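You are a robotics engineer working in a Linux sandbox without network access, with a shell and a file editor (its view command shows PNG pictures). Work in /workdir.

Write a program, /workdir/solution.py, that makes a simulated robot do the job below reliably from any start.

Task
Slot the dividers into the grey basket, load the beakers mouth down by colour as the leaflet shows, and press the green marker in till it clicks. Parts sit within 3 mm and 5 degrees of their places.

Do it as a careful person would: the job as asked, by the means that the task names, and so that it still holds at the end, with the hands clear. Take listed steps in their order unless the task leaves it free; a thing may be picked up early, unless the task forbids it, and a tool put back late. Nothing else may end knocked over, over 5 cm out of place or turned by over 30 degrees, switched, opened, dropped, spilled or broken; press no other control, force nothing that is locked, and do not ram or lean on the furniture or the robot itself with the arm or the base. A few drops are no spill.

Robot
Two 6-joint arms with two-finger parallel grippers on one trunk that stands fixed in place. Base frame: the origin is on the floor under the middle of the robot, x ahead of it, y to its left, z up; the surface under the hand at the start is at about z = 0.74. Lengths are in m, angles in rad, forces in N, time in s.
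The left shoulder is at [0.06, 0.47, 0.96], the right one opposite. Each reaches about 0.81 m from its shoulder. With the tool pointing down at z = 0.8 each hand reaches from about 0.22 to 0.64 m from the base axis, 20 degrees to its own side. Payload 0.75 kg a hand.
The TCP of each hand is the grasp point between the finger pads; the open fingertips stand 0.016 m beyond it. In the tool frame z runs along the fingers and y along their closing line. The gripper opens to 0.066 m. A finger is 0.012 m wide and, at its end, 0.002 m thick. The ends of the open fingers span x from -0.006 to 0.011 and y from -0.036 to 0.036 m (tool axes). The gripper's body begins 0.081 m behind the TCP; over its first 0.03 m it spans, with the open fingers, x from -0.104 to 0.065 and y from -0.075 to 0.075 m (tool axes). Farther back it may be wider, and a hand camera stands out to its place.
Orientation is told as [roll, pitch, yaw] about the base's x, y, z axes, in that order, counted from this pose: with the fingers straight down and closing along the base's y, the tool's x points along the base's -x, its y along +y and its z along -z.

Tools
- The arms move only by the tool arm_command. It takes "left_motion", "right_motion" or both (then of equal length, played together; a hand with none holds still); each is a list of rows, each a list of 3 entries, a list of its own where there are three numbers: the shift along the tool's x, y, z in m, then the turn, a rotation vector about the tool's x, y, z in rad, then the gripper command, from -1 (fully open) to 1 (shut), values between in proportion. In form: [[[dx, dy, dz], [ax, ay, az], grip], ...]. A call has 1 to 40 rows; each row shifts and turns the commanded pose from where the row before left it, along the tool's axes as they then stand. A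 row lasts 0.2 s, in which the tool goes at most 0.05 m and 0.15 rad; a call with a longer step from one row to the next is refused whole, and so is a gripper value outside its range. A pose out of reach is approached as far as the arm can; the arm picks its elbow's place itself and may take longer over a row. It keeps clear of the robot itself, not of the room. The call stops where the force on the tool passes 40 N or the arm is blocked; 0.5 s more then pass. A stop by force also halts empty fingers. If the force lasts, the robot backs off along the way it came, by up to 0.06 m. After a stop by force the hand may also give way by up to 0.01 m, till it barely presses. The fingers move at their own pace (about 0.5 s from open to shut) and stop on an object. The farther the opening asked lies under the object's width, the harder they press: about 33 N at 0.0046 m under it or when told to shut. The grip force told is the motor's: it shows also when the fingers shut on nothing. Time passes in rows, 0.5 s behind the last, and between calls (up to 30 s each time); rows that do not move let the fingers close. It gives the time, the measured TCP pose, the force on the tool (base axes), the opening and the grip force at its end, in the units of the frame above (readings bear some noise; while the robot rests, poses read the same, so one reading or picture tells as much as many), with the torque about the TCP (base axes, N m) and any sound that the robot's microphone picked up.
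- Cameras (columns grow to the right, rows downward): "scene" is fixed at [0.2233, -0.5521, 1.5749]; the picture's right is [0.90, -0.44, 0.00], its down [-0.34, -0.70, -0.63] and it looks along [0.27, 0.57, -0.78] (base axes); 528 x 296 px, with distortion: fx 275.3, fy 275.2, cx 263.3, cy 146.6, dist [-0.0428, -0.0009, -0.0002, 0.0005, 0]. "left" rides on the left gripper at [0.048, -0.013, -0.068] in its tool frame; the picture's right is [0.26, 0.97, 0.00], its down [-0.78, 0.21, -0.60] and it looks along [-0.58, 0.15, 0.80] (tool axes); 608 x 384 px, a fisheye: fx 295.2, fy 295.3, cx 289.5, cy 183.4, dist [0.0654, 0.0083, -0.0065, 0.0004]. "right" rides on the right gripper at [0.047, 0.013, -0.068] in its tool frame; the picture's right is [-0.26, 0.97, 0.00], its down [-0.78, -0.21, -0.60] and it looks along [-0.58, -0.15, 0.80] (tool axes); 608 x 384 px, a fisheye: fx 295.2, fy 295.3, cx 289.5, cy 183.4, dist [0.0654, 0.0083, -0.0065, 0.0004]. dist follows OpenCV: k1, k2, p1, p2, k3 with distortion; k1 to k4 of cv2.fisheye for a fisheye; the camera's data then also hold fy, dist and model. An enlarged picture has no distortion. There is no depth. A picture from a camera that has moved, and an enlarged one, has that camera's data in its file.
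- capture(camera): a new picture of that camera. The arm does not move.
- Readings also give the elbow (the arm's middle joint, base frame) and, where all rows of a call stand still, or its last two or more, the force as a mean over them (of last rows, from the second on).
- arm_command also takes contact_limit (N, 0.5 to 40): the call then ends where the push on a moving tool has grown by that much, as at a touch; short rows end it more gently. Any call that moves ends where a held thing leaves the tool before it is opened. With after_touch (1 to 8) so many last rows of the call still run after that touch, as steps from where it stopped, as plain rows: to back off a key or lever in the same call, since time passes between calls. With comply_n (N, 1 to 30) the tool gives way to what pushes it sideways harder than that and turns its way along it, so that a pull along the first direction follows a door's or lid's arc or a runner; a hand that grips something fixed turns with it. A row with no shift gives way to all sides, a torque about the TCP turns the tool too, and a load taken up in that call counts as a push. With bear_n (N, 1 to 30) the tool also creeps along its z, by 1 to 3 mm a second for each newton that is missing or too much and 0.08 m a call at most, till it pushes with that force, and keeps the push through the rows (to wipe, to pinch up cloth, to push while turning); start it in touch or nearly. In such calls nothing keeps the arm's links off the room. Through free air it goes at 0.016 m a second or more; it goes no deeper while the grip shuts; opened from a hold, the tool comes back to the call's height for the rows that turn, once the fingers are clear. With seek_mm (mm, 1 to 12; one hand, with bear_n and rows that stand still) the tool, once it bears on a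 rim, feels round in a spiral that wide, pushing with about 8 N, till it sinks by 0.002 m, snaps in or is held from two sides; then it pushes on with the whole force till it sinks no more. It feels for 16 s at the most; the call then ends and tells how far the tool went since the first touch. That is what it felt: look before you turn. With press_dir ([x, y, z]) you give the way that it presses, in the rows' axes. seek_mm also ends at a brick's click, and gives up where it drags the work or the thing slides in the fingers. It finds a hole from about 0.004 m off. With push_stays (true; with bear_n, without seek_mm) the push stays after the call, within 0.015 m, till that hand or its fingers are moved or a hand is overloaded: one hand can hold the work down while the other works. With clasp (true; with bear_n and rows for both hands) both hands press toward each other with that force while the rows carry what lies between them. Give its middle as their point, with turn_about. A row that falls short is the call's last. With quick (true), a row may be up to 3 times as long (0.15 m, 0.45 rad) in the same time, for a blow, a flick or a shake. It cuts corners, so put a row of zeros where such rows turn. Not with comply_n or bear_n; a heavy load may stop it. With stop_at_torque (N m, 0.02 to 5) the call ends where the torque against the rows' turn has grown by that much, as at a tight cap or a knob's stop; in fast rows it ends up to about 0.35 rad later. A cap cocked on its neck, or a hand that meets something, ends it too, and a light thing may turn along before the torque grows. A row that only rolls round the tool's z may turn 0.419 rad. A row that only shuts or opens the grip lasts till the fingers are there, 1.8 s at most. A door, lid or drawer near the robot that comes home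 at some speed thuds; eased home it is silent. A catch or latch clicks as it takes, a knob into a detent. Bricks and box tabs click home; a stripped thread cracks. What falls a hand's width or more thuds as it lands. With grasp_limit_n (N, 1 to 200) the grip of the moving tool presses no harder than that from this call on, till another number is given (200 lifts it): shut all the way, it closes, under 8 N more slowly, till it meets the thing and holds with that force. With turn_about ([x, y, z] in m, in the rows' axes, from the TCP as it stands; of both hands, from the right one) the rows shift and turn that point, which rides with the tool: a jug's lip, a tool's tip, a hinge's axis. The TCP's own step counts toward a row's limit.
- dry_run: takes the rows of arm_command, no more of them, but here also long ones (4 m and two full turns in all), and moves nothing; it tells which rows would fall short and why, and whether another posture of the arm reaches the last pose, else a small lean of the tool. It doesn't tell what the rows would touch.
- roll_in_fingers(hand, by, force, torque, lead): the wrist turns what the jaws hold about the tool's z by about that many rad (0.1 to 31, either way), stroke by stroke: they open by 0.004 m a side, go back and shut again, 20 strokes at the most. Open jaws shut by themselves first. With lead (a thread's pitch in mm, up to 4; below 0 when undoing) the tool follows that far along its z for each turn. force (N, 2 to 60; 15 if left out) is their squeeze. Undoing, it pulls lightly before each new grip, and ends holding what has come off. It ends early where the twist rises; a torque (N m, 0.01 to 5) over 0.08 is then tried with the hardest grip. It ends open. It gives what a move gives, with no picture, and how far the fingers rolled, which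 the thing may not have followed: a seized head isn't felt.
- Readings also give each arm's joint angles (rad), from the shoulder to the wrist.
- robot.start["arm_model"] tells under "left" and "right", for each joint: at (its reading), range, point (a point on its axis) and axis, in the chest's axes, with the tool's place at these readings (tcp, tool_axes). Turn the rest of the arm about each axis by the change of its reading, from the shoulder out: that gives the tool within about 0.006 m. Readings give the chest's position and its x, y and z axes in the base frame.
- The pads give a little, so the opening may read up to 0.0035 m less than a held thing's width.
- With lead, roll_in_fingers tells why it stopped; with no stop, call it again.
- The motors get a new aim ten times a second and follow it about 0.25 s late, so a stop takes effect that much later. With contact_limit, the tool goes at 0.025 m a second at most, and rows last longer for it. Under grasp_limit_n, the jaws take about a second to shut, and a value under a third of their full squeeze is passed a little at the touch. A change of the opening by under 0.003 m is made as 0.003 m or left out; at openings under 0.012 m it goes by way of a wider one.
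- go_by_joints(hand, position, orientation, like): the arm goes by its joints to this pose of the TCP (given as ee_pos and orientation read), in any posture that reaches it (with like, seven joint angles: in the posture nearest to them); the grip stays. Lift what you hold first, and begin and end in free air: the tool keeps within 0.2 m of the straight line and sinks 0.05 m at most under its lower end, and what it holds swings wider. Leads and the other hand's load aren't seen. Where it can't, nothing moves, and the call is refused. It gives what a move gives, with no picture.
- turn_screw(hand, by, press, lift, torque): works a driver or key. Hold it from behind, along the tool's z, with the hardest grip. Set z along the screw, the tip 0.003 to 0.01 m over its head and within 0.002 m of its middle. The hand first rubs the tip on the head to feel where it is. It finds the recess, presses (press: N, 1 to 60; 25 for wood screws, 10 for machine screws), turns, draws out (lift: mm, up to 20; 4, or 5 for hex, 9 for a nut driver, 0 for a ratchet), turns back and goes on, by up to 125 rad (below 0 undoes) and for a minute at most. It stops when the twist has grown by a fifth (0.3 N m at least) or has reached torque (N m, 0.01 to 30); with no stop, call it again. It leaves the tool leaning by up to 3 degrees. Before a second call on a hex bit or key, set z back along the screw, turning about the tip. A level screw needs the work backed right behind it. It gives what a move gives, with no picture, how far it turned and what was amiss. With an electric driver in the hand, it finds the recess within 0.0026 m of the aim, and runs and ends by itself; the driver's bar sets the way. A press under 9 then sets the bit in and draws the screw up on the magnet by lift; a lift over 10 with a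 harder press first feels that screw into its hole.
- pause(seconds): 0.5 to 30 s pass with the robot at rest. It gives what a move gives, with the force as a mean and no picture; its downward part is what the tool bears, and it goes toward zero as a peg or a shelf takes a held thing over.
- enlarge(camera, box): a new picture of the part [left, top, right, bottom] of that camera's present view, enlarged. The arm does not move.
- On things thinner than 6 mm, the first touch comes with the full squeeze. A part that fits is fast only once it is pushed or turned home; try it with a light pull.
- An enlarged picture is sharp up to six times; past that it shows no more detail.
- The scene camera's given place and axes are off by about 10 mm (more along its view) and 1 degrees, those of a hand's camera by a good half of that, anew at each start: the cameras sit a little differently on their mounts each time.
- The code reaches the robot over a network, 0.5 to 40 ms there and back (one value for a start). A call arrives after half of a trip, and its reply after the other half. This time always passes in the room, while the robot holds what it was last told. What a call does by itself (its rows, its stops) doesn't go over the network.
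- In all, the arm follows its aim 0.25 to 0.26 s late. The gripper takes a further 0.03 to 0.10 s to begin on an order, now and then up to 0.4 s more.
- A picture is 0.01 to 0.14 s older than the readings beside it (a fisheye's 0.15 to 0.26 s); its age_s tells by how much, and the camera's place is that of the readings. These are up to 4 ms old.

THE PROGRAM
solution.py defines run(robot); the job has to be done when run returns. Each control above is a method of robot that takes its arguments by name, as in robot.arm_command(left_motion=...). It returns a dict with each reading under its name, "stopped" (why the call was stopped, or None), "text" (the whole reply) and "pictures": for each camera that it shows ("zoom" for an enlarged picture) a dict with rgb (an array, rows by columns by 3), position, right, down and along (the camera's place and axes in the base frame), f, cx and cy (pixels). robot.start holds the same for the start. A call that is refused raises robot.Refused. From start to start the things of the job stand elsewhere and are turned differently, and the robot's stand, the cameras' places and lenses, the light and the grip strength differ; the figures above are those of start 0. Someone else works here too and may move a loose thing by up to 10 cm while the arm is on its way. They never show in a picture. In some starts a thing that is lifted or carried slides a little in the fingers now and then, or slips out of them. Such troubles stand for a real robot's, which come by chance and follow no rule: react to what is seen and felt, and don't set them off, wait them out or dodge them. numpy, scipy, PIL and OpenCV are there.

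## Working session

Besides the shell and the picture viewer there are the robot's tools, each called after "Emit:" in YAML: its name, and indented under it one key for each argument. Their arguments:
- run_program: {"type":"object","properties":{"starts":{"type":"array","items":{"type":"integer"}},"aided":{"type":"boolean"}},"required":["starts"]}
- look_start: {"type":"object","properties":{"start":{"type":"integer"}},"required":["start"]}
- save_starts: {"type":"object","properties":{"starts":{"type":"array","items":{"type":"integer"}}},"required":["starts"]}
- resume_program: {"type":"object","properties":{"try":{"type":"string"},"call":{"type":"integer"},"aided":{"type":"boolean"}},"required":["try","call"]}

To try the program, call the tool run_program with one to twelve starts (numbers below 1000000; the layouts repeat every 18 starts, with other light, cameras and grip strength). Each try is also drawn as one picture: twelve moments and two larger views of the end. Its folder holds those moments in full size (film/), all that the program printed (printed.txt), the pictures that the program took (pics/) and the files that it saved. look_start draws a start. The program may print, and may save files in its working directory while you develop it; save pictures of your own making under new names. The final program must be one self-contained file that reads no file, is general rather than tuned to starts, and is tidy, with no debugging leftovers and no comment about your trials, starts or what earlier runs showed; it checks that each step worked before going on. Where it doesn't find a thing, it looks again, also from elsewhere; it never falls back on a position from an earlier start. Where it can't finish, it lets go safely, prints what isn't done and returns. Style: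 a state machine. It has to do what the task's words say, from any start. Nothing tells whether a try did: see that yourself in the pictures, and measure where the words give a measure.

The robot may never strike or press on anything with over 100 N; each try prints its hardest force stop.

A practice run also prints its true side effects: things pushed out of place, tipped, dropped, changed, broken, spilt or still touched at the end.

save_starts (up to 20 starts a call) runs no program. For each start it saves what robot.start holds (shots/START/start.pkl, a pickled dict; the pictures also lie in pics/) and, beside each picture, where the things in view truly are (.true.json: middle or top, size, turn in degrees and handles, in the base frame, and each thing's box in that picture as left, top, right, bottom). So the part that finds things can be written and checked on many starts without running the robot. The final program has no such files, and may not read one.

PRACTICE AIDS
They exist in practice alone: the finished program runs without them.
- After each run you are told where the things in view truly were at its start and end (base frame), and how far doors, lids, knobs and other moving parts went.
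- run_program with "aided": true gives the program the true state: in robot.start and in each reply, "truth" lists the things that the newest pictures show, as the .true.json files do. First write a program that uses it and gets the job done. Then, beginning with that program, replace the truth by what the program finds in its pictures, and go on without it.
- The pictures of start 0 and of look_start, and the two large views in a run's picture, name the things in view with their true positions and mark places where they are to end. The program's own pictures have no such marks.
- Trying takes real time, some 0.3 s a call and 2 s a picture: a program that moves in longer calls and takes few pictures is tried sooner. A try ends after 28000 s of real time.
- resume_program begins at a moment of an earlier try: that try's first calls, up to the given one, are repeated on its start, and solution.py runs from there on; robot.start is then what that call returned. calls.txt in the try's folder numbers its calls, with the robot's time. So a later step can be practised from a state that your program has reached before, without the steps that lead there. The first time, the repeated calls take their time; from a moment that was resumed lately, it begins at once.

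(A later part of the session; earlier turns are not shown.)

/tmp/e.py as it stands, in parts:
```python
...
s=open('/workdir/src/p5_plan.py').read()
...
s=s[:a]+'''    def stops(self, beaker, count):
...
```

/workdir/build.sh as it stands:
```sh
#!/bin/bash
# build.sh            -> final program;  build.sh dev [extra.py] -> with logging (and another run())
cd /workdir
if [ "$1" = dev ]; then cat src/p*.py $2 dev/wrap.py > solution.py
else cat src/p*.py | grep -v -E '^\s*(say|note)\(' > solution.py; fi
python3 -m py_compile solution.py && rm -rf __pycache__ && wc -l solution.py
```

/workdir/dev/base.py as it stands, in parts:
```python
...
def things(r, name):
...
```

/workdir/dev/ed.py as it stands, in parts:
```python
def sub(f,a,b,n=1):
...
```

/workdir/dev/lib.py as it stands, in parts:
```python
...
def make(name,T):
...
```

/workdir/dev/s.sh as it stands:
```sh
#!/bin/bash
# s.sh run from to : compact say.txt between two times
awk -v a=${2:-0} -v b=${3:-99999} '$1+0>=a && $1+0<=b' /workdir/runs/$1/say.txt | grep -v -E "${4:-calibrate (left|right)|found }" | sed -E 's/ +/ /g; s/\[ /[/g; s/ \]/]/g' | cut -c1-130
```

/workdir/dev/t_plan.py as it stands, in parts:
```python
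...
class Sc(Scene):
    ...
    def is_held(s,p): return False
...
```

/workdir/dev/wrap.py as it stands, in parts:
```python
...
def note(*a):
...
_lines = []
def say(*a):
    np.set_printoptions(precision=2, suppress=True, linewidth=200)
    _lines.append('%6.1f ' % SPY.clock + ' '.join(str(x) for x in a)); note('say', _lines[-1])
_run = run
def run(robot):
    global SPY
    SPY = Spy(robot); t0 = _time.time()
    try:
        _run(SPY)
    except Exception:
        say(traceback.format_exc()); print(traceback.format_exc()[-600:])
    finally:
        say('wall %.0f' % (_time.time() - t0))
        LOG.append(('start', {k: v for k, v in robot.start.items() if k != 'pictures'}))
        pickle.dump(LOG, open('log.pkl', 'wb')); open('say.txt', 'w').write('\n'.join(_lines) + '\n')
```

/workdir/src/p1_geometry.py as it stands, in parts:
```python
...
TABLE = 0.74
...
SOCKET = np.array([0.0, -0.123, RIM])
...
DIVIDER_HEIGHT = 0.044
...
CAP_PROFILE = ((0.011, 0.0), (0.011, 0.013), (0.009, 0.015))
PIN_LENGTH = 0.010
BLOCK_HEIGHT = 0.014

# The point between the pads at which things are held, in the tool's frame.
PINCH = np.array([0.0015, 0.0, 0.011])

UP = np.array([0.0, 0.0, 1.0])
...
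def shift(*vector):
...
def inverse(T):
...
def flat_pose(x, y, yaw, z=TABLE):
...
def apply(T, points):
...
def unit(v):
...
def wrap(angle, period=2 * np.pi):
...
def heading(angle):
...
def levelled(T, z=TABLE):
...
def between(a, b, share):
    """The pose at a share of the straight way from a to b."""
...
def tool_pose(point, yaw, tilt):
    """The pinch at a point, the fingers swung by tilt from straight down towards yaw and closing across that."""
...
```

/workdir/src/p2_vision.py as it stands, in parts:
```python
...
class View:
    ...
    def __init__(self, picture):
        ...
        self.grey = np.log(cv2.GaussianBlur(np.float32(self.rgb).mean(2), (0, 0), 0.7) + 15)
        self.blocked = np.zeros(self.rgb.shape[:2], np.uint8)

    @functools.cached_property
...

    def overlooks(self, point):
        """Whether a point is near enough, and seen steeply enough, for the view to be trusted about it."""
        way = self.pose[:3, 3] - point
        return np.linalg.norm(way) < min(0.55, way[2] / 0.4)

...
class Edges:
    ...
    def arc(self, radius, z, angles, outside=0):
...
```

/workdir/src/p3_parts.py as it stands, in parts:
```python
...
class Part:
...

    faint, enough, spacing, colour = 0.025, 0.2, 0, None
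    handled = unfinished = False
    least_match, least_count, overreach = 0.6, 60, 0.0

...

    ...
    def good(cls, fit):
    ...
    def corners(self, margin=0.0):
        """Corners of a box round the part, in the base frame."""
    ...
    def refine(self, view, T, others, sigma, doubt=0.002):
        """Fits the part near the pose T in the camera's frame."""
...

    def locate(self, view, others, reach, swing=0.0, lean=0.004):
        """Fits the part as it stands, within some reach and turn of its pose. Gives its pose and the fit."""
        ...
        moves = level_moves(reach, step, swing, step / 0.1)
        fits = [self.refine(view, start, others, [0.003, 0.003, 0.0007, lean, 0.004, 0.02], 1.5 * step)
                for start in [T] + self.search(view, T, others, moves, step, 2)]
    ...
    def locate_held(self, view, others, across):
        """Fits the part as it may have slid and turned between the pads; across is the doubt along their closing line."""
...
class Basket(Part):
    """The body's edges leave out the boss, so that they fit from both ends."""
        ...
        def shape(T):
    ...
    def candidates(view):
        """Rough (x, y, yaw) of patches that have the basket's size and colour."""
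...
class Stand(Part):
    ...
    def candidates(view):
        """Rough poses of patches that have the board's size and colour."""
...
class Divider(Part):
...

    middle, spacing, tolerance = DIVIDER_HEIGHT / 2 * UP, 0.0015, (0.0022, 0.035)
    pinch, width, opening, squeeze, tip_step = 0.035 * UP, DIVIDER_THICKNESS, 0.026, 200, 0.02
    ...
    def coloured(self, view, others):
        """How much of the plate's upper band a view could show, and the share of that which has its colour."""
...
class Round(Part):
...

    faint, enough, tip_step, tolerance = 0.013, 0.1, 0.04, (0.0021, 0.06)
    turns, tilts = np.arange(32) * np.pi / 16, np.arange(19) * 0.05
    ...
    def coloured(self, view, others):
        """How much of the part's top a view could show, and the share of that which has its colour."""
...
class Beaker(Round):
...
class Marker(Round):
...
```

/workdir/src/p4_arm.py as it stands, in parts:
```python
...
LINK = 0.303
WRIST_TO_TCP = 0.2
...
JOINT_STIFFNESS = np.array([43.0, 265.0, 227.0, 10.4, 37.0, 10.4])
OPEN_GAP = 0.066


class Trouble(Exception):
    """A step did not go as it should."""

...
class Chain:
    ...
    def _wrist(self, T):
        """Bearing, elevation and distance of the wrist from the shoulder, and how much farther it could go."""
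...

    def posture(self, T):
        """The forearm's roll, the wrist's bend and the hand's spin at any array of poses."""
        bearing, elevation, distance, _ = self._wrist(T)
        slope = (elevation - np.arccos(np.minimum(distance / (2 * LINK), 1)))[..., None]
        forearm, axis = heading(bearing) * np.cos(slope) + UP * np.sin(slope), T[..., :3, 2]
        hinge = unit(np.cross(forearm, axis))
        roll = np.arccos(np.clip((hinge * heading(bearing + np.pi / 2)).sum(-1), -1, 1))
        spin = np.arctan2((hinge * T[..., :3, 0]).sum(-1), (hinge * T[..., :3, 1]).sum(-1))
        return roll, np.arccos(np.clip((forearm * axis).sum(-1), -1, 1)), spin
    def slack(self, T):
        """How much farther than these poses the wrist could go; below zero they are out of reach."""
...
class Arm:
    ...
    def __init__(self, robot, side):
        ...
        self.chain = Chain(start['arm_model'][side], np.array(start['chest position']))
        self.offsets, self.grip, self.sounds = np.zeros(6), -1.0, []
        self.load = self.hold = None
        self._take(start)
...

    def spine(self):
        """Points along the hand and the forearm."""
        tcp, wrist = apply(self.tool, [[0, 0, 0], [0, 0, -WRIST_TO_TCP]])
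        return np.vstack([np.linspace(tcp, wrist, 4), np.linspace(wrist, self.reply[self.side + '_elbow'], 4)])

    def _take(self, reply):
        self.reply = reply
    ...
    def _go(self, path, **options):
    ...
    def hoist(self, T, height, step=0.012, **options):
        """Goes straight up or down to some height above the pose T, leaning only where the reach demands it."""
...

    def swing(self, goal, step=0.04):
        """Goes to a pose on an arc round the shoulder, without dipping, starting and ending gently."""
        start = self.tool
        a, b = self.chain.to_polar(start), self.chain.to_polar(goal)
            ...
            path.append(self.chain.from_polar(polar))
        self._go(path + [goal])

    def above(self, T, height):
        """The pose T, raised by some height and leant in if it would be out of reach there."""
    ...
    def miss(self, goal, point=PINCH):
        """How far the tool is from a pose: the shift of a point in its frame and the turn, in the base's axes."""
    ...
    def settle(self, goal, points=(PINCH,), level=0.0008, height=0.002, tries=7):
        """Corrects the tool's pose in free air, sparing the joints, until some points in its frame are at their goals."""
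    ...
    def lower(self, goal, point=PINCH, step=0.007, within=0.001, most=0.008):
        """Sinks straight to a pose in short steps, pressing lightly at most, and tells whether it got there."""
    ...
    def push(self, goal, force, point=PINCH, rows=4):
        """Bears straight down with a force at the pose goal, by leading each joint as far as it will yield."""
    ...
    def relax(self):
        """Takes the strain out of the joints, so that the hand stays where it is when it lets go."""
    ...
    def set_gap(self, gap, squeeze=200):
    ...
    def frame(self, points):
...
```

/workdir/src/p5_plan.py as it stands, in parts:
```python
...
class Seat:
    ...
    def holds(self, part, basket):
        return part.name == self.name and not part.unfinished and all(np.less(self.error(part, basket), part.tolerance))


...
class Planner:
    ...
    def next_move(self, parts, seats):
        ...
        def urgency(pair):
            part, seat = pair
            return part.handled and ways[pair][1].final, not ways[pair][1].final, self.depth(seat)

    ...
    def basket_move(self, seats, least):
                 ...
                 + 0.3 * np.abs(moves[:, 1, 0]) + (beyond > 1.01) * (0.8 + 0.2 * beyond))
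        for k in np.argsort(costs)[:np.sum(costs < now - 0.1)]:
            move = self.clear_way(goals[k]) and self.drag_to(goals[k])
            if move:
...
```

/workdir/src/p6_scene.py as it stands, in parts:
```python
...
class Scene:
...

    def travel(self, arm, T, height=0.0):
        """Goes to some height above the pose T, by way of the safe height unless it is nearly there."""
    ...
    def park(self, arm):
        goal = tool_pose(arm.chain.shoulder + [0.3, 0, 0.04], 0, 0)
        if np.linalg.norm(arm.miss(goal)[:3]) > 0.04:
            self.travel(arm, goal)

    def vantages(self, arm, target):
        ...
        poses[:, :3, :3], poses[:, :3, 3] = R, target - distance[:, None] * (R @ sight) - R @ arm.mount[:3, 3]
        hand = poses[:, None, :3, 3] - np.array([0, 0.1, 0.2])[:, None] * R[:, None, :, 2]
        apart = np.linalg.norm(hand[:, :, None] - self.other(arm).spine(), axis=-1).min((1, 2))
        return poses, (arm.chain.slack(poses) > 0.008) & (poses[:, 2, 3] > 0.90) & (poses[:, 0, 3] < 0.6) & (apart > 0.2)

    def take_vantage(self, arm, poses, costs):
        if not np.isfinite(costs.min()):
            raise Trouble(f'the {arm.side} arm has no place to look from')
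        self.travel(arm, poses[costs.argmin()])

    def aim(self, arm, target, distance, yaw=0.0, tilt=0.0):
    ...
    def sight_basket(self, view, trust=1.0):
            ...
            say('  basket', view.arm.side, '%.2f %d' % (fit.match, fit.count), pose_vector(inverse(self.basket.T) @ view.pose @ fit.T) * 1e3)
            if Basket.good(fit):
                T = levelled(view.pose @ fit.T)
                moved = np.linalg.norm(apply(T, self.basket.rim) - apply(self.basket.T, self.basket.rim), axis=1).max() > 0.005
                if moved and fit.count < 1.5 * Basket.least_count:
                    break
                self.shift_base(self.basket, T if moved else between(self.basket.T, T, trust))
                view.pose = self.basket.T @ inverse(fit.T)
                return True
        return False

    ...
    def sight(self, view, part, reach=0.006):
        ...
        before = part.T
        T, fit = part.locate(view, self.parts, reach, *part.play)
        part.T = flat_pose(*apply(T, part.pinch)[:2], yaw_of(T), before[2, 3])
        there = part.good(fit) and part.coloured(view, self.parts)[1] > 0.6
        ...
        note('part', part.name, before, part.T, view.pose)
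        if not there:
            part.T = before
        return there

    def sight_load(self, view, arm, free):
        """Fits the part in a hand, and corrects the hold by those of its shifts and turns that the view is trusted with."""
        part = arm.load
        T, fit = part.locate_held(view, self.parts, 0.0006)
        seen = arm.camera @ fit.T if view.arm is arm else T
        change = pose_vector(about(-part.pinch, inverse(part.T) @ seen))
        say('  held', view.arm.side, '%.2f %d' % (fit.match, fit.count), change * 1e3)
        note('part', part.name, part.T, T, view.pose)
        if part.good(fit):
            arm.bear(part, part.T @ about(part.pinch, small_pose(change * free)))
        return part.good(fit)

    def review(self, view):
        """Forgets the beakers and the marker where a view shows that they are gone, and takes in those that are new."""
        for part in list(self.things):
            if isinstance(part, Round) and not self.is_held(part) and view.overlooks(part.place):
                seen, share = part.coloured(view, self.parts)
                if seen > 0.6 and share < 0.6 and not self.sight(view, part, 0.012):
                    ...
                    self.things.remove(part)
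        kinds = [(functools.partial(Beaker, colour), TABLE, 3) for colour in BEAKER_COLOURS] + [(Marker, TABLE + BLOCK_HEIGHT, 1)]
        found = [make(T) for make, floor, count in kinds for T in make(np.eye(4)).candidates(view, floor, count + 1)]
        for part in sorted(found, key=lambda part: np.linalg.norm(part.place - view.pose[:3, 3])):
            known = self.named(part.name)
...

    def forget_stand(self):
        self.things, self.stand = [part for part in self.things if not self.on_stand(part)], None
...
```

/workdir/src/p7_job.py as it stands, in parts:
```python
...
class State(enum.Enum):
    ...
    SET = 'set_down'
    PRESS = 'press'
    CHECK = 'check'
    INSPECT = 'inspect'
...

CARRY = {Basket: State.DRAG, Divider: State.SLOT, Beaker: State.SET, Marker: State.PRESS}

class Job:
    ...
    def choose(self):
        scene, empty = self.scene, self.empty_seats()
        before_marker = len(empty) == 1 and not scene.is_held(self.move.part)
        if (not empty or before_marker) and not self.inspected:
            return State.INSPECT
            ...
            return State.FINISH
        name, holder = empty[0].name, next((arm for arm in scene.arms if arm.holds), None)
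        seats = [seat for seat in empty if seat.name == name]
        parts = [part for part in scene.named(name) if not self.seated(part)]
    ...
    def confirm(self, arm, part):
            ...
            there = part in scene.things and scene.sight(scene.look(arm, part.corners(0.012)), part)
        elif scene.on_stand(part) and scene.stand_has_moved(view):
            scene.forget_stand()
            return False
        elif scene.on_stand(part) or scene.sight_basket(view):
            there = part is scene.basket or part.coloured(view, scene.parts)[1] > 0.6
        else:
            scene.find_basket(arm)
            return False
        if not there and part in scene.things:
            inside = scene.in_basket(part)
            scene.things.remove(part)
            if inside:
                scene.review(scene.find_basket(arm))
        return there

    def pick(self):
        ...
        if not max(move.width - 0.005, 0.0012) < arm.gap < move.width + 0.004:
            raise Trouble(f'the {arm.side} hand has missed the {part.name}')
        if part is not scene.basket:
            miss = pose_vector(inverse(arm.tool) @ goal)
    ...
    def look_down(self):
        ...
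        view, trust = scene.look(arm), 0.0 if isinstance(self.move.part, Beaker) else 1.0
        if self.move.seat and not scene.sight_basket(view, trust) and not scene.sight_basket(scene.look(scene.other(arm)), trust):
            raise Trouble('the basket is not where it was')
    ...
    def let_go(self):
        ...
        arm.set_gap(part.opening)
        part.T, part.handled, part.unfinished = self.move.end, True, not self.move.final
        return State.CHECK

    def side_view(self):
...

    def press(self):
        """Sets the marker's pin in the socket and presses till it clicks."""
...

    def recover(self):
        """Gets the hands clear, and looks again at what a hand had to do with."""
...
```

View /tmp/a.png

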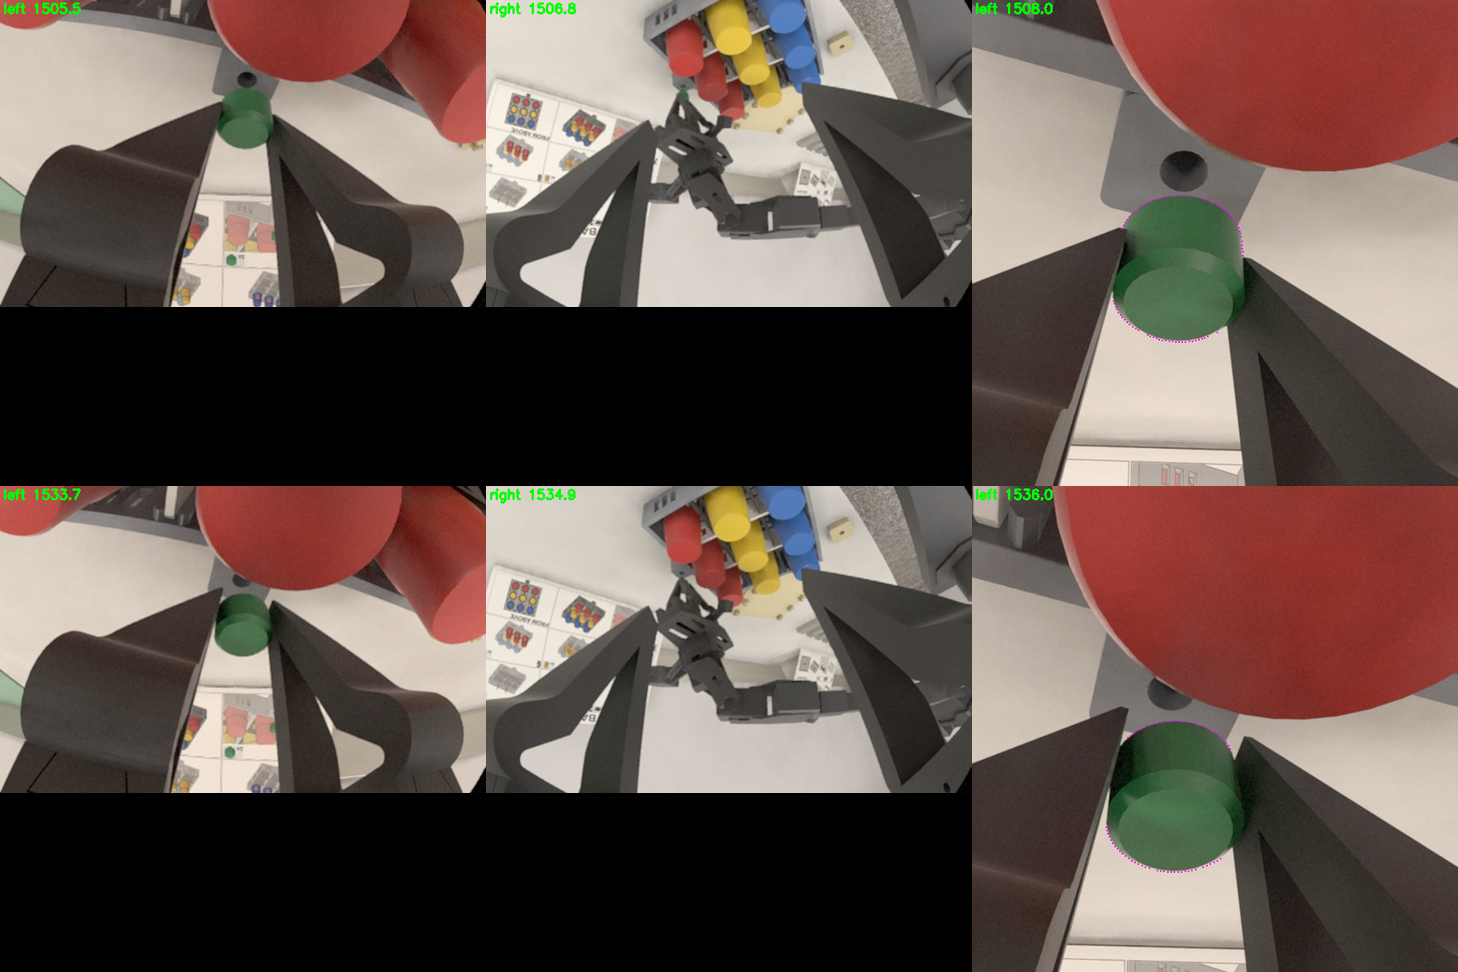

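```bash
cd /workdir/dev; ./s.sh 018_start1 470 560 'settle|calibrate|stops so' | head -30; ./s.sh 018_start0 620 720 'settle|calibrate|stops so'; S=0.8 python3 v.py 018_start5 1191.5 1219.3 1415.8
```

```text
 477.0 in [1.17 0.26 -30.86 -2.46 -1.29 0.44]
 478.0 basket right 0.92 667 [-0.37 -0.37 0.27 -4.6 -4.61 -1.52]
 478.0 held right 0.95 434 [0.2 -0.42 0.7 -8.94 -2.11 -1.18]
 478.0 feet [-102.83 -0.41 31.52 101.17 -0.51 31.6]
 484.6 down [-0.14 0.68 0.05 2.17 4.35 -0.28]
 485.6 basket right 0.94 638 [-0.06 -0.31 0.21 -4.26 -5.31 -2.06]
 485.6 held right 0.93 401 [-0.16 -0.46 0.41 -10.93 8.26 0.3]
 485.6 feet [-101.92 -0.67 1.21 102.08 -0.62 0.91]
 488.1 CHECK
 491.6 basket right 0.93 690 [-0.26 0.2 0.3 -3.67 -5.47 -0.63]
 491.6 seated 0.90 411
 491.6 placed white divider [1.35 11.15] True
 491.6 CHOOSE
 491.6 move left basket from [450.96 26.98 740.] to [431.81 45.69 740.] tilt 0.00
 491.6 PICK
 508.9 basket left 0.80 408 [-0.6 0.06 0.03 0.49 1.49 1.62]
 513.2 gap 6.6 [-0.27 0.55 1.77 -3.17 -2.52 0.78]
 513.2 DRAG
 526.2 basket left 0.72 509 [-1.33 -0.59 0.14 1.36 -1.23 -10.32]
 526.2 CHOOSE
 526.2 move left basket from [433.67 42.63 740.] to [431.81 45.69 740.] tilt 0.00
 526.2 PICK
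 531.9 basket left 0.79 406 [-0.14 0.16 0.15 0.79 -0.1 -2.21]
 536.2 gap 6.6 [0.46 -0.42 0.93 -4.19 -2.39 -5.55]
 536.2 DRAG
 545.2 basket left 0.72 489 [-0.31 0.33 -0.13 1.33 -1.98 0.69]
 545.2 CHOOSE
 545.2 move right blue beaker from [535.09 -299.67 740.] to [365.51 24.56 746.] final tilt 0.10
 545.2 PICK
 556.9 sight red beaker 0.03 1 [1. 0.96] [11.96 5.9 0. 0. 0. 0.] False
 625.2 held right 0.98 124 [-0.16 0.11 0.14 -3.51 -3.73 -0.]
 634.1 down [0.15 -0. 0.15 1.2 0.37 1.22]
 635.3 CHECK
 640.5 sight blue beaker 0.85 143 [1. 1.] [-0.56 0.64 0. 0. 0. 0.01] True
 640.5 sight red beaker 0.00 0 [0. 0.] [0. -0. 0. 0. 0. 0.] False
 640.5 sight blue beaker 0.17 2 [0.17 0.] [-8.66 -4.57 0. 0. 0. 0.] False
 640.5 placed blue beaker None False
 640.5 CHOOSE
 640.5 move left blue beaker from [299.16 -61.16 740.] to [523.66 99.35 746.] final tilt 0.15
 640.5 PICK
 654.5 sight blue beaker 0.09 5 [1. 0.93] [0.69 0.32 0. 0. 0. -0.] False
 654.5 sight red beaker 0.05 1 [0.58 0.86] [-0.05 0.65 0. 0. 0. -0.] False
 656.2 sight blue beaker 0.92 131 [1. 1.] [0.42 0.94 0. 0. 0. 0.01] True
 662.1 gap 47.5 [-0.93 -0.2 0.28 -2.43 1.73 -0.32]
 663.6 SET
 665.3 [left_ stopped in row 4 (left hand): the held thing left the tool; the commanded pose is now the measured one]
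 665.3 TROUBLE the blue beaker has left the left hand
 665.3 RECOVER
 672.8 basket left 0.72 465 [-0.23 0.63 0.11 -1.1 -0.7 0.34]
 672.8 sight blue beaker 0.79 108 [1. 1.] [-0.17 5.2 0. 0. 0. 0.] True
 672.8 found blue beaker [337.43 -40.62 740.]
 672.8 sight yellow beaker 0.46 16 [0.62 1.] [-8.21 -7.42 0. 0. 0. 0.] False
 672.8 CHOOSE
 672.8 move left blue beaker from [329.53 -160.55 740.] to [547.08 28.37 746.] final tilt 0.50
 672.8 PICK
 680.8 sight red beaker 0.05 1 [0.21 0.6] [8.08 -2.45 0. 0. 0. 0.] False
 680.8 sight red beaker 0.12 1 [0. 0.] [0.07 0.19 0. 0. 0. 0.] False
 682.6 sight blue beaker 0.97 150 [1. 1.] [-1.43 0.88 0. 0. 0. 0.01] True
 686.8 gap 47.9 [0.4 -0.92 3.5 -1.32 -1.64 -2.64]
 688.5 SET
 699.5 basket left 0.00 0 [-0. 0. 0. 0. 0. 0.]
 699.5 basket left 0.00 0 [-0. 0. 0. 0. 0. 0.]
 700.6 basket right 0.71 476 [-0.78 0.34 -0.14 -2.39 5.03 3.77]
 700.6 held left 0.88 107 [-0.38 -0.19 3.17 1.67 -6.19 -0.]
 700.6 sight blue beaker 0.00 0 [0. 0.] [0. -0. 0. 0. 0. -0.] False
 700.6 sight blue beaker 0.00 0 [0. 0.] [0. -0. 0. 0. 0. -0.] False
 700.6 sight blue beaker 0.00 0 [0. 0.] [0. -0. 0. 0. 0. -0.] False
 700.6 sight blue beaker 0.00 0 [0. 0.] [0. -0. 0. 0. 0. -0.] False
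 700.6 sight red beaker 0.86 12 [0. 0.] [-2.19 8.46 0. 0. 0. 0.] False
 705.3 basket left 0.95 48 [-0.01 -0.72 -0.26 -0.38 1.46 2.51]
 705.3 basket left 0.94 47 [-0.19 -0.74 -0.18 -0.56 0.56 0.53]
 706.6 basket right 0.70 455 [-0.23 -0.18 -0.29 -1.4 2.46 5.4]
 706.6 held left 0.96 116 [-0.4 -0.04 -0.1 1.08 -8.18 -0.]
 711.0 down [-0.3 0.07 -0.14 0.57 2.66 -0.76]
 711.9 CHECK
```

View /tmp/a.png

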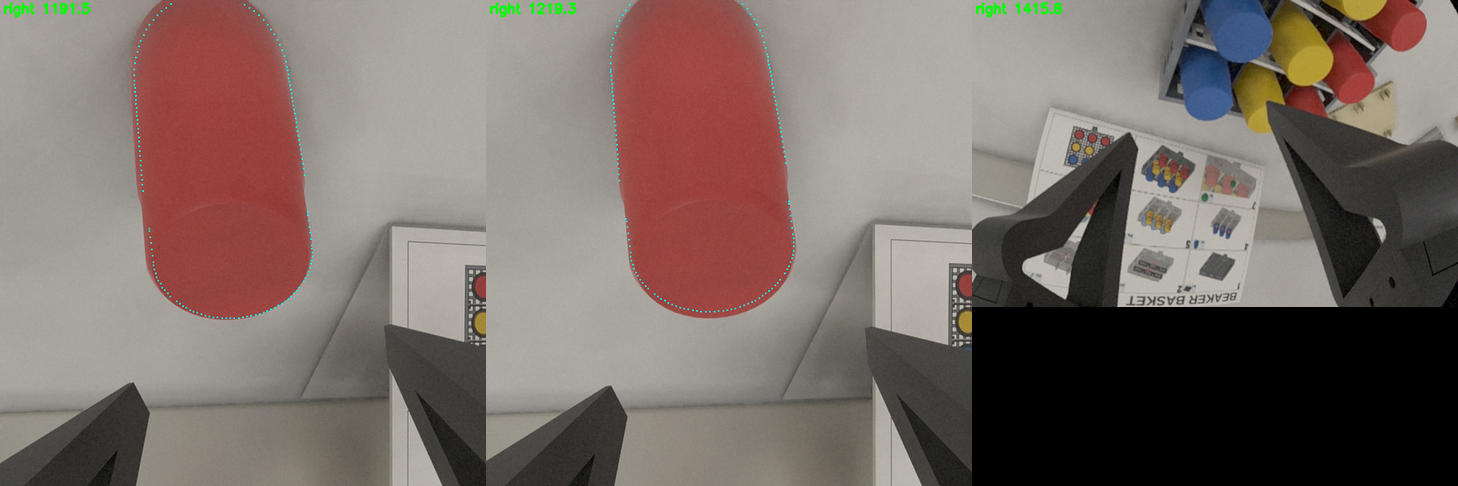

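```bash
cd /workdir; cat dev/ed.py; cp -r src /tmp/src_018; cat > /tmp/e1.py <<'EOF'
import sys; sys.path.insert(0,'/workdir/dev'); from ed import sub
# ---- arm: bulk, arc
sub('p4','''OPEN_GAP = 0.066
''','''OPEN_GAP = 0.066

# Middles of balls, 0.045 m in radius, that cover the hand.
HAND_BALLS = np.array([(0, 0, -0.015), (0, 0.04, -0.09), (0, -0.04, -0.09), (0.035, 0, -0.08), (-0.07, 0, -0.11), (0, 0, -0.15)])
''')
sub('p4','''    def posture(self, T):
        """The forearm's roll, the wrist's bend and the hand's spin at any array of poses."""
        bearing, elevation, distance, _ = self._wrist(T)
        slope = (elevation - np.arccos(np.minimum(distance / (2 * LINK), 1)))[..., None]
        forearm, axis = heading(bearing) * np.cos(slope) + UP * np.sin(slope), T[..., :3, 2]
        hinge = unit(np.cross(forearm, axis))
        roll = np.arccos(np.clip((hinge * heading(bearing + np.pi / 2)).sum(-1), -1, 1))
''','''    def _forearm(self, T):
        bearing, elevation, distance, _ = self._wrist(T)
        slope = (elevation - np.arccos(np.minimum(distance / (2 * LINK), 1)))[..., None]
        return heading(bearing) * np.cos(slope) + UP * np.sin(slope)

    def bulk(self, T):
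        """Middles of balls that cover the hand and the forearm, at any array of poses."""
        hand = np.einsum('...ij,nj->...ni', T[..., :3, :3], HAND_BALLS) + T[..., None, :3, 3]
        wrist = T[..., None, :3, 3] - WRIST_TO_TCP * T[..., None, :3, 2]
        return np.concatenate([hand, wrist - np.linspace(0, LINK, 6)[:, None] * self._forearm(T)[..., None, :]], -2)

    def posture(self, T):
        """The forearm's roll, the wrist's bend and the hand's spin at any array of poses."""
        forearm, axis = self._forearm(T), T[..., :3, 2]
        hinge = unit(np.cross(forearm, axis))
        roll = np.arccos(np.clip((hinge * heading(self._wrist(T)[0] + np.pi / 2)).sum(-1), -1, 1))
''')
sub('p4','''    def spine(self):
        """Points along the hand and the forearm."""
        tcp, wrist = apply(self.tool, [[0, 0, 0], [0, 0, -WRIST_TO_TCP]])
        return np.vstack([np.linspace(tcp, wrist, 4), np.linspace(wrist, self.reply[self.side + '_elbow'], 4)])

''','')
sub('p4','''    def swing(self, goal, step=0.04):
        """Goes to a pose on an arc round the shoulder, without dipping, starting and ending gently."""
''','''    def arc(self, goal, step=0.04):
        """A path to a pose that leads round the shoulder without dipping, and starts and ends gently."""
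''')
sub('p4','''        self._go(path + [goal])
''','''        return np.array(path + [goal])

    def swing(self, goal):
        self._go(self.arc(goal))
''')
# ---- scene: clearance
sub('p6','''    def travel(self, arm, T, height=0.0):''','''    def apart(self, arm, poses):
        """The room that an arm would leave to the other one at each of some poses."""
        other = self.other(arm)
        balls = arm.chain.bulk(poses)[..., None, :] - other.chain.bulk(other.tool)
        return np.linalg.norm(balls, axis=-1).min((-1, -2)) - 0.09

    def travel(self, arm, T, height=0.0):''')
sub('p6','''        goal = tool_pose(arm.chain.shoulder + [0.3, 0, 0.04], 0, 0)
        if np.linalg.norm(arm.miss(goal)[:3]) > 0.04:
            self.travel(arm, goal)
''','''        """Takes an arm out of the way; the other one goes first if it bars the way."""
        if np.linalg.norm(arm.miss(arm.rest)[:3]) > 0.04:
            if self.apart(arm, arm.arc(arm.rest)).min() < 0.03:
                self.travel(self.other(arm), self.other(arm).rest)
            self.travel(arm, arm.rest)
''')
sub('p4','''        self.offsets, self.grip, self.sounds = np.zeros(6), -1.0, []
''','''        self.rest = tool_pose(self.chain.shoulder + [0.3, 0, 0.04], 0, 0)
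        self.offsets, self.grip, self.sounds = np.zeros(6), -1.0, []
''')
sub('p6','''        hand = poses[:, None, :3, 3] - np.array([0, 0.1, 0.2])[:, None] * R[:, None, :, 2]
        apart = np.linalg.norm(hand[:, :, None] - self.other(arm).spine(), axis=-1).min((1, 2))
        return poses, (arm.chain.slack(poses) > 0.008) & (poses[:, 2, 3] > 0.90) & (poses[:, 0, 3] < 0.6) & (apart > 0.2)

    def take_vantage(self, arm, poses, costs):
        if not np.isfinite(costs.min()):
            raise Trouble(f'the {arm.side} arm has no place to look from')
        self.travel(arm, poses[costs.argmin()])
''','''        free = (poses[:, 2, 3] > 0.90) & (poses[:, 0, 3] < 0.6) & (self.apart(arm, poses) > 0.07)
        return poses, free & (arm.chain.slack(poses) > 0.008)

    def take_vantage(self, arm, poses, costs):
        """Goes to the best of some poses to which the way is free, and opens the fingers if they are empty."""
        if not arm.load and arm.grip > -1:
            self.rise(arm)
            arm.grip = -1.0
        for k in np.argsort(costs)[:np.isfinite(costs).sum()]:
            if self.apart(arm, arm.arc(poses[k])).min() > 0.05:
                return self.travel(arm, poses[k])
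        raise Trouble(f'the {arm.side} arm has no place to look from')
''')
# ---- basket tracking with fewer edges
sub('p6','''            if Basket.good(fit):
                T = levelled(view.pose @ fit.T)
                moved = np.linalg.norm(apply(T, self.basket.rim) - apply(self.basket.T, self.basket.rim), axis=1).max() > 0.005
                if moved and fit.count < 1.5 * Basket.least_count:
                    break
                self.shift_base(self.basket, T if moved else between(self.basket.T, T, trust))
                view.pose = self.basket.T @ inverse(fit.T)
                return True
''','''            if Basket.good(fit) or (fit.match > 0.7 and fit.count * (fit.match - 0.55) > 12):
                T = levelled(view.pose @ fit.T)
                moved = np.linalg.norm(apply(T, self.basket.rim) - apply(self.basket.T, self.basket.rim), axis=1).max() > 0.005
                if moved and fit.count < 1.3 * Basket.least_count:
                    break
                self.shift_base(self.basket, T if moved else between(self.basket.T, T, trust))
                view.pose, view.height_doubt = self.basket.T @ inverse(fit.T), 0.0007
                return True
''')
sub('p2','''        self.blocked = np.zeros(self.rgb.shape[:2], np.uint8)
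''','''        self.blocked, self.height_doubt = np.zeros(self.rgb.shape[:2], np.uint8), 0.0025
''')
sub('p3','''    def locate(self, view, others, reach, swing=0.0, lean=0.004):''','''    def locate(self, view, others, reach, swing=0.0, lean=0.004, lift=0.0007):''')
sub('p3','''[0.003, 0.003, 0.0007, lean, 0.004, 0.02]''','''[0.003, 0.003, lift, lean, 0.004, 0.02]''')
sub('p6','''        T, fit = part.locate(view, self.parts, reach, *part.play)
''','''        T, fit = part.locate(view, self.parts, reach, *part.play, view.height_doubt)
''')
# ---- examine, marker in the socket
sub('p6','''    def forget_stand(self):''','''    def examine(self, beaker, arm):
        """Measures a beaker from above, from several places if need be, and forgets it if it is not there."""
        for arm, yaw in ((arm, 0), (self.other(arm), 0), (arm, 0.8)):
            self.park(self.other(arm))
            self.aim(arm, apply(beaker.T, beaker.middle), 0.26, yaw, -0.2)
            view = self.look(arm)
            if self.in_basket(beaker) and not self.sight_basket(view, 0.5):
                view = self.find_basket(arm)
                continue
            self.review(view)
            if beaker not in self.things or self.sight(view, beaker):
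                return view
        self.things.remove(beaker)
        return view

    def sight_in_socket(self, view, marker):
        """How far the marker stands proud of its seat, or None if a view does not show it in the socket."""
        seat = inverse(view.pose) @ self.basket.T @ shift(SOCKET)
        fits = [marker.refine(view, seat @ shift(height * UP), self.parts, [0.0006, 0.0006, 0.004, 0.04, 0.04, 0.02], 0.003)
                for height in (0, MARKER_STROKE)]
        fit = max(fits, key=lambda fit: fit.match)
        x, y, z = apply(inverse(seat) @ fit.T, marker.middle) - marker.middle
        say('  socket %.2f %d' % (fit.match, fit.count), np.array([x, y, z]) * 1e3)
        note('part', marker.name, view.pose @ fit.T, view.pose @ fit.T, view.pose)
        return z if marker.good(fit) and np.hypot(x, y) < 0.003 else None

    def forget_stand(self):''')
sub('p1','''PIN_LENGTH = 0.010
''','''PIN_LENGTH = 0.010
MARKER_STROKE = 0.006
''')
sub('p6','''            if isinstance(part, Round) and not self.is_held(part) and view.overlooks(part.place):
''','''            if isinstance(part, Round) and not self.is_held(part) and not part.fixed and view.overlooks(part.place):
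''')
sub('p6','''        kinds = [(functools.partial(Beaker, colour), TABLE, 3) for colour in BEAKER_COLOURS] + [(Marker, TABLE + BLOCK_HEIGHT, 1)]
        found = [make(T) for make, floor, count in kinds for T in make(np.eye(4)).candidates(view, floor, count + 1)]
''','''        found = [Beaker(colour, T) for colour in BEAKER_COLOURS for T in Beaker(colour, np.eye(4)).candidates(view, TABLE, 4)]
        if not self.named('green marker'):
            marker = Marker(self.basket.T @ shift(SOCKET + MARKER_STROKE * UP))
            if self.sight_in_socket(view, marker) is not None:
                self.things.append(marker)
            else:
                found += map(Marker, marker.candidates(view, TABLE + BLOCK_HEIGHT, 2))
''')
sub('p3','''    handled = unfinished = False
''','''    unfinished = fixed = False
    settings = 0
''')
sub('p5','''            return part.handled and ways''','''            return part.settings > 0 and ways''')
sub('p5','''        return part.name == self.name and not part.unfinished and all(np.less(self.error(part, basket), part.tolerance))
''','''        """Whether a part sits here; the margin kept for errors of measuring shrinks each time that it is set anew."""
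        tolerance = min(0.0019 + 0.0002 * part.settings, 0.0029), 0.06
        return part.name == self.name and not part.unfinished and all(np.less(self.error(part, basket), tolerance))
''')
sub('p3','''    middle, spacing, tolerance = DIVIDER_HEIGHT / 2 * UP, 0.0015, (0.0022, 0.035)''','''    middle, spacing = DIVIDER_HEIGHT / 2 * UP, 0.0015''')
sub('p3','''    faint, enough, tip_step, tolerance = 0.013, 0.1, 0.04, (0.0021, 0.06)''','''    faint, enough, tip_step = 0.013, 0.1, 0.04''')
sub('p5','''        for k in np.argsort(costs)[:np.sum(costs < now - 0.1)]:
''','''        costs[np.linalg.norm(moves[:, :2, 3], axis=1) + 0.12 * np.abs(moves[:, 1, 0]) < 0.008] = np.inf
        for k in np.argsort(costs)[:np.sum(costs < now - 0.1)]:
''')
# ---- job
sub('p7','''    PRESS = 'press'
''','''    INSERT = 'insert'
    PRESS = 'press'
''')
sub('p7','''Marker: State.PRESS}''','''Marker: State.INSERT}''')
sub('p7','''        elif scene.on_stand(part) and scene.stand_has_moved(view):
            scene.forget_stand()
            return False
        elif scene.on_stand(part) or scene.sight_basket(view):
            there = part is scene.basket or part.coloured(view, scene.parts)[1] > 0.6
        else:
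            scene.find_basket(arm)
            return False
        if not there and part in scene.things:
            inside = scene.in_basket(part)
            scene.things.remove(part)
            if inside:
                scene.review(scene.find_basket(arm))
        return there
''','''            if not there:
                self.mislay(part, arm)
        elif scene.on_stand(part):
            there = not scene.stand_has_moved(view)
            if not there:
                scene.forget_stand()
        else:
            there = scene.sight_basket(view)
            if not there:
                scene.find_basket(arm)
        return there

    def mislay(self, part, arm):
        """Forgets a part that is not where it was thought to be."""
        scene = self.scene
        inside = scene.in_basket(part)
        if part in scene.things:
            scene.things.remove(part)
        if inside:
            scene.review(scene.find_basket(arm))
''')
sub('p7','''            raise Trouble(f'the {arm.side} hand has missed the {part.name}')
''','''            scene.things = [other for other in scene.things if other is not part]
            raise Trouble(f'the {arm.side} hand has missed the {part.name}')
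''')
sub('p7','''not scene.sight_basket(scene.look(scene.other(arm)), trust):''','''not scene.sight_basket(scene.look(scene.other(arm)), 0):''')
sub('p7','''        part.T, part.handled, part.unfinished = self.move.end, True, not self.move.final
        return State.CHECK
''','''        part.T, part.unfinished = self.move.end, not self.move.final
        part.settings += 1
        return State.CHECK
''')
a=open('/workdir/src/p7_job.py').read()
i,j=a.index('    def press(self):'),a.index('    def recover(self):')
a=a[:i]+'''    def insert(self):
        """Sets the marker's pin in the socket and lets go."""
        scene, arm, marker = self.scene, self.move.arm, self.move.part
        self.bring()
        self.measure_load(scene.look(arm, marker.corners(0.012)))
        for _ in range(3):
            self.come_to(PIN_LENGTH + 0.006, 0.0015)
            self.look_down()
            self.measure_load(scene.look(arm, marker.corners(0.012)))
            goal, pin = self.goal(), self.feet()[0]
            arm.settle(arm.above(goal, PIN_LENGTH + 0.003), [pin], 0.0005)
            arm.lower(arm.above(goal, MARKER_STROKE - 0.001), pin, 0.003, most=0.006)
            say('  in', arm.miss(goal, pin) * 1e3)
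            if -arm.miss(goal, pin)[2] < PIN_LENGTH - 0.0015:
                self.let_go()
                marker.T, marker.unfinished = shift(MARKER_STROKE * UP) @ marker.T, True
                return State.PRESS
            arm.hoist(goal, PIN_LENGTH + 0.012, 0.005, free=False)
        raise Trouble('the marker does not go into its socket')

    def proud(self):
        """Lifts the hand off the marker, and measures how far that stands above its seat."""
        scene, arm, marker = self.scene, self.move.arm, self.move.part
        arm.hoist(arm.tool, marker.place[2] + 0.04 - apply(arm.tool, FINGERTIP)[2], 0.006, free=False)
        arm.set_gap(0.04)
        view = self.look_down()
        height = scene.sight_in_socket(view, marker)
        return scene.sight_in_socket(self.side_view(), marker) if height is None else height

    def press(self):
        """Presses on the marker with the shut fingertips, ever harder, till it clicks."""
        scene, arm, marker = self.scene, self.move.arm, self.move.part
        upright = arm.tool
        tip = FINGERTIP + [0.004 * np.sign(-upright[2, 0]), 0, 0]
        arm.sounds.clear()
        for _ in range(4):
            height = self.proud()
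            if (height is None and 'snap' in arm.sounds) or (height is not None and height < MARKER_STROKE / 2):
                marker.T, marker.unfinished, marker.fixed = scene.basket.T @ shift(SOCKET), False, True
                say('placed', marker.name, [0], height)
                return State.CHOOSE
            if height is None:
                break
            arm.set_gap(0)
            top = apply(scene.basket.T, SOCKET + (marker.height + height) * UP)
            goal = shift(top - apply(upright, tip)) @ upright
            arm.hoist(goal, 0.005, 0.005)
            arm.settle(arm.above(goal, 0.005), [tip], 0.001)
            arm.lower(goal, tip, 0.003, most=0.004)
            for force in (6, 12, 17, 22, 27, 32):
                arm.push(shift(-0.002 * UP) @ goal, force, tip)
                say('  push', force, arm.miss(goal, tip) * 1e3, arm.reply[arm.side + '_ft_force'])
                if 'snap' in arm.sounds or np.hypot(*arm.miss(goal, tip)[:2]) > 0.005:
                    break
            arm.relax()
        scene.things.remove(marker)
        raise Trouble('the marker has not clicked')

    # -- Checking -------------------------------------------------------------------------------

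    def check(self):
        """Draws the hand back and looks where the part has come to rest."""
        scene, arm, part = self.scene, self.move.arm, self.move.part
        self.last_seen = part.place
        arm.hoist(arm.tool, HOVER - apply(arm.tool, PINCH)[2], 0.01)
        if isinstance(part, Divider):
            view, seat = self.side_view(), scene.basket.T @ self.move.seat.T
            T, fit = part.locate_held(view, scene.parts, 0.0006)
            feet = apply(inverse(seat) @ T, part.feet)
            say('  seated %.2f %d' % (fit.match, fit.count), feet.ravel() * 1e3)
            note('part', part.name, T, T, view.pose)
            if not part.good(fit):
                scene.things.remove(part)
            elif np.abs(feet[:, 1]).max() > 0.005 or feet[:, 2].max() > 0.002:
                part.T, part.unfinished = T, True
        else:
            scene.examine(part, arm)
        say('placed', part.name, self.move.seat and np.array(self.move.seat.error(part, scene.basket)) * 1e3, self.seated(part))
        return State.CHOOSE

    def inspect(self):
        """Measures all beakers in the basket once more, each from above."""
        scene = self.scene
        unseen = {part: inverse(scene.basket.T) @ part.T for part in scene.things if isinstance(part, Beaker) and scene.in_basket(part)}
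        while unseen:
            chosen = max(unseen, key=lambda part: part.place[1])
            view = scene.examine(chosen, min(scene.arms, key=lambda arm: np.linalg.norm(chosen.place - arm.chain.shoulder)))
            for part in list(unseen):
                clear = view.overlooks(part.place, 0.88) and part.coloured(view, scene.parts)[0] > 0.9
                if part is chosen or part not in scene.things or (clear and scene.sight(view, part)):
                    before = scene.basket.T @ unseen.pop(part)
                    if np.linalg.norm(before[:3, 3] - part.place) < 0.002:
                        part.T = between(before, part.T, 0.5)
        self.inspected = True
        return State.CHOOSE

'''+a[j:]
open('/workdir/src/p7_job.py','w').write(a)
sub('p2','''    def overlooks(self, point):''','''    def overlooks(self, point, steepness=0.4):''')
sub('p2','''way[2] / 0.4)''','''way[2] / steepness)''')
sub('p1','''# The point between the pads at which things are held, in the tool's frame.
PINCH = np.array([0.0015, 0.0, 0.011])
''','''# In the tool's frame: the point between the pads at which things are held, and the end of the shut fingers.
PINCH = np.array([0.0015, 0.0, 0.011])
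FINGERTIP = np.array([0.002, 0.0, 0.0155])
''')
EOF
python3 /tmp/e1.py && ./build.sh dev; grep -n "handled\|tolerance\|spine" src/*.py; ls dev
```

```text
def sub(f,a,b,n=1):
    f='/workdir/src/'+[x for x in __import__('os').listdir('/workdir/src') if x.startswith(f)][0]
    s=open(f).read(); assert s.count(a)>=1,('missing',a[:60]); assert n!=1 or s.count(a)==1,('many',a[:60]); open(f,'w').write(s.replace(a,b))
2544 solution.py
src/p5_plan.py:30:        tolerance = min(0.0019 + 0.0002 * part.settings, 0.0029), 0.06
src/p5_plan.py:31:        return part.name == self.name and not part.unfinished and all(np.less(self.error(part, basket), tolerance))
base.py
e1.py
e2.py
e3.py
ed.py
fing.py
fing2.py
kin.pkl
kin.py
lay.py
lib.py
meas1.py
meas2.py
meas3.py
meas4.py
meas5.py
mont.py
reach.py
s.sh
st.py
sum.py
t_acc.py
t_b.py
t_b2.py
t_b3.py
t_basket.py
t_c.py
t_d.py
t_e.py
t_e2.py
t_fric.py
t_g.py
t_h.py
t_h2.py
t_kin.py
t_kin2.py
t_l.py
t_pl.py
t_plan.py
t_s.py
t_s2.py
t_s3.py
t_s4.py
t_scan.py
t_tr.py
t_v.py
v.py
vis0.py
wrap.py
x1.py
x2.py
x3.py
x4.py
```

```bash
cd /workdir; cat > /tmp/e2.py <<'EOF'
import sys; sys.path.insert(0,'/workdir/dev'); from ed import sub
sub('p7','''        arm.set_gap(0.04)
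        view = self.look_down()
        height = scene.sight_in_socket(view, marker)
''','''        arm.set_gap(marker.opening)
        height = scene.sight_in_socket(self.look_down(), marker)
''')
sub('p7','''        arm.sounds.clear()
        for _ in range(4):
            height = self.proud()
            if (height is None and 'snap' in arm.sounds) or (height is not None and height < MARKER_STROKE / 2):
''','''        for _ in range(4):
            height, clicked = self.proud(), 'snap' in arm.sounds
            if clicked if height is None else height < MARKER_STROKE * (0.75 if clicked else 0.2):
''')
sub('p7','''            arm.set_gap(0)
            top =''','''            arm.sounds.clear()
            arm.set_gap(0)
            top =''')
sub('p7','''        self.bring()
        self.measure_load(scene.look(arm, marker.corners(0.012)))
''','''        self.bring()
        arm.sounds.clear()
        self.measure_load(scene.look(arm, marker.corners(0.012)))
''')
w=open('/workdir/dev/wrap.py').read()
w=w.replace('''    _lines.append('%6.1f ' % SPY.clock + ' '.join(str(x) for x in a)); note('say', _lines[-1])
''','''    _lines.append('%6.1f ' % SPY.clock + ' '.join(str(x) for x in a)); note('say', _lines[-1])
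    if a[0] in ('placed', 'RECOVER') and SPY.start.get('truth'): _truth()
def _truth():
    t = SPY.robot.capture(camera='scene').get('truth') or []
    for x in t: SPY.known[x['name']] = x
    note('truth', t); return t
def _verdict():
    t = _truth(); b = [x for x in SPY.known.values() if 'basket' in x['name']][0]
    B = flat_pose(*b['centre'][:2], np.radians(b['yaw'])) @ shift(0, 0.013, 0); out = []
    for seat in SEATS:
        c, k = seat.name.split(); up = {'divider': 0.022, 'beaker': 0.044, 'marker': 0.0025}[k]
        want = apply(B @ seat.T, up * UP); near = [x for x in SPY.known.values() if c in x['name'] and k in x['name']]
        x = min(near, key=lambda x: np.linalg.norm(x['centre'] - want)) if near else None
        out.append('?' if x is None else '%.1f%s%s' % (1e3 * np.linalg.norm(x['centre'] - want), '/%d' % x['tilt'] if x['tilt'] > 1 else '', '' if any(x is y for y in t) else '?'))
    say('TRUTH', ' '.join(out))
''').replace('''        say('wall %.0f' % (_time.time() - t0))''','''        if robot.start.get('truth'):
            try: _verdict()
            except Exception: say(traceback.format_exc())
        say('wall %.0f' % (_time.time() - t0))''')
open('/workdir/dev/wrap.py','w').write(w)
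open('/workdir/dev/x5.py','w').write('''

# marker only
_empty = Job.empty_seats
Job.empty_seats = lambda self: [s for s in _empty(self) if 'marker' in s.name]
Job.inspect = lambda self: (setattr(self, 'inspected', True), State.CHOOSE)[1]
''')
sub('p7','''len(empty) == 1 and not scene.is_held(self.move.part)''','''len(empty) == 1 and not holder''')
sub('p7','''        scene, empty = self.scene, self.empty_seats()
''','''        scene, empty = self.scene, self.empty_seats()
        holder = next((arm for arm in scene.arms if arm.holds), None)
''')
sub('p7','''        name, holder = empty[0].name, next((arm for arm in scene.arms if arm.holds), None)
''','''        name = empty[0].name
''')
EOF
python3 /tmp/e2.py && ./build.sh dev dev/x5.py
```

```text
2568 solution.py
```

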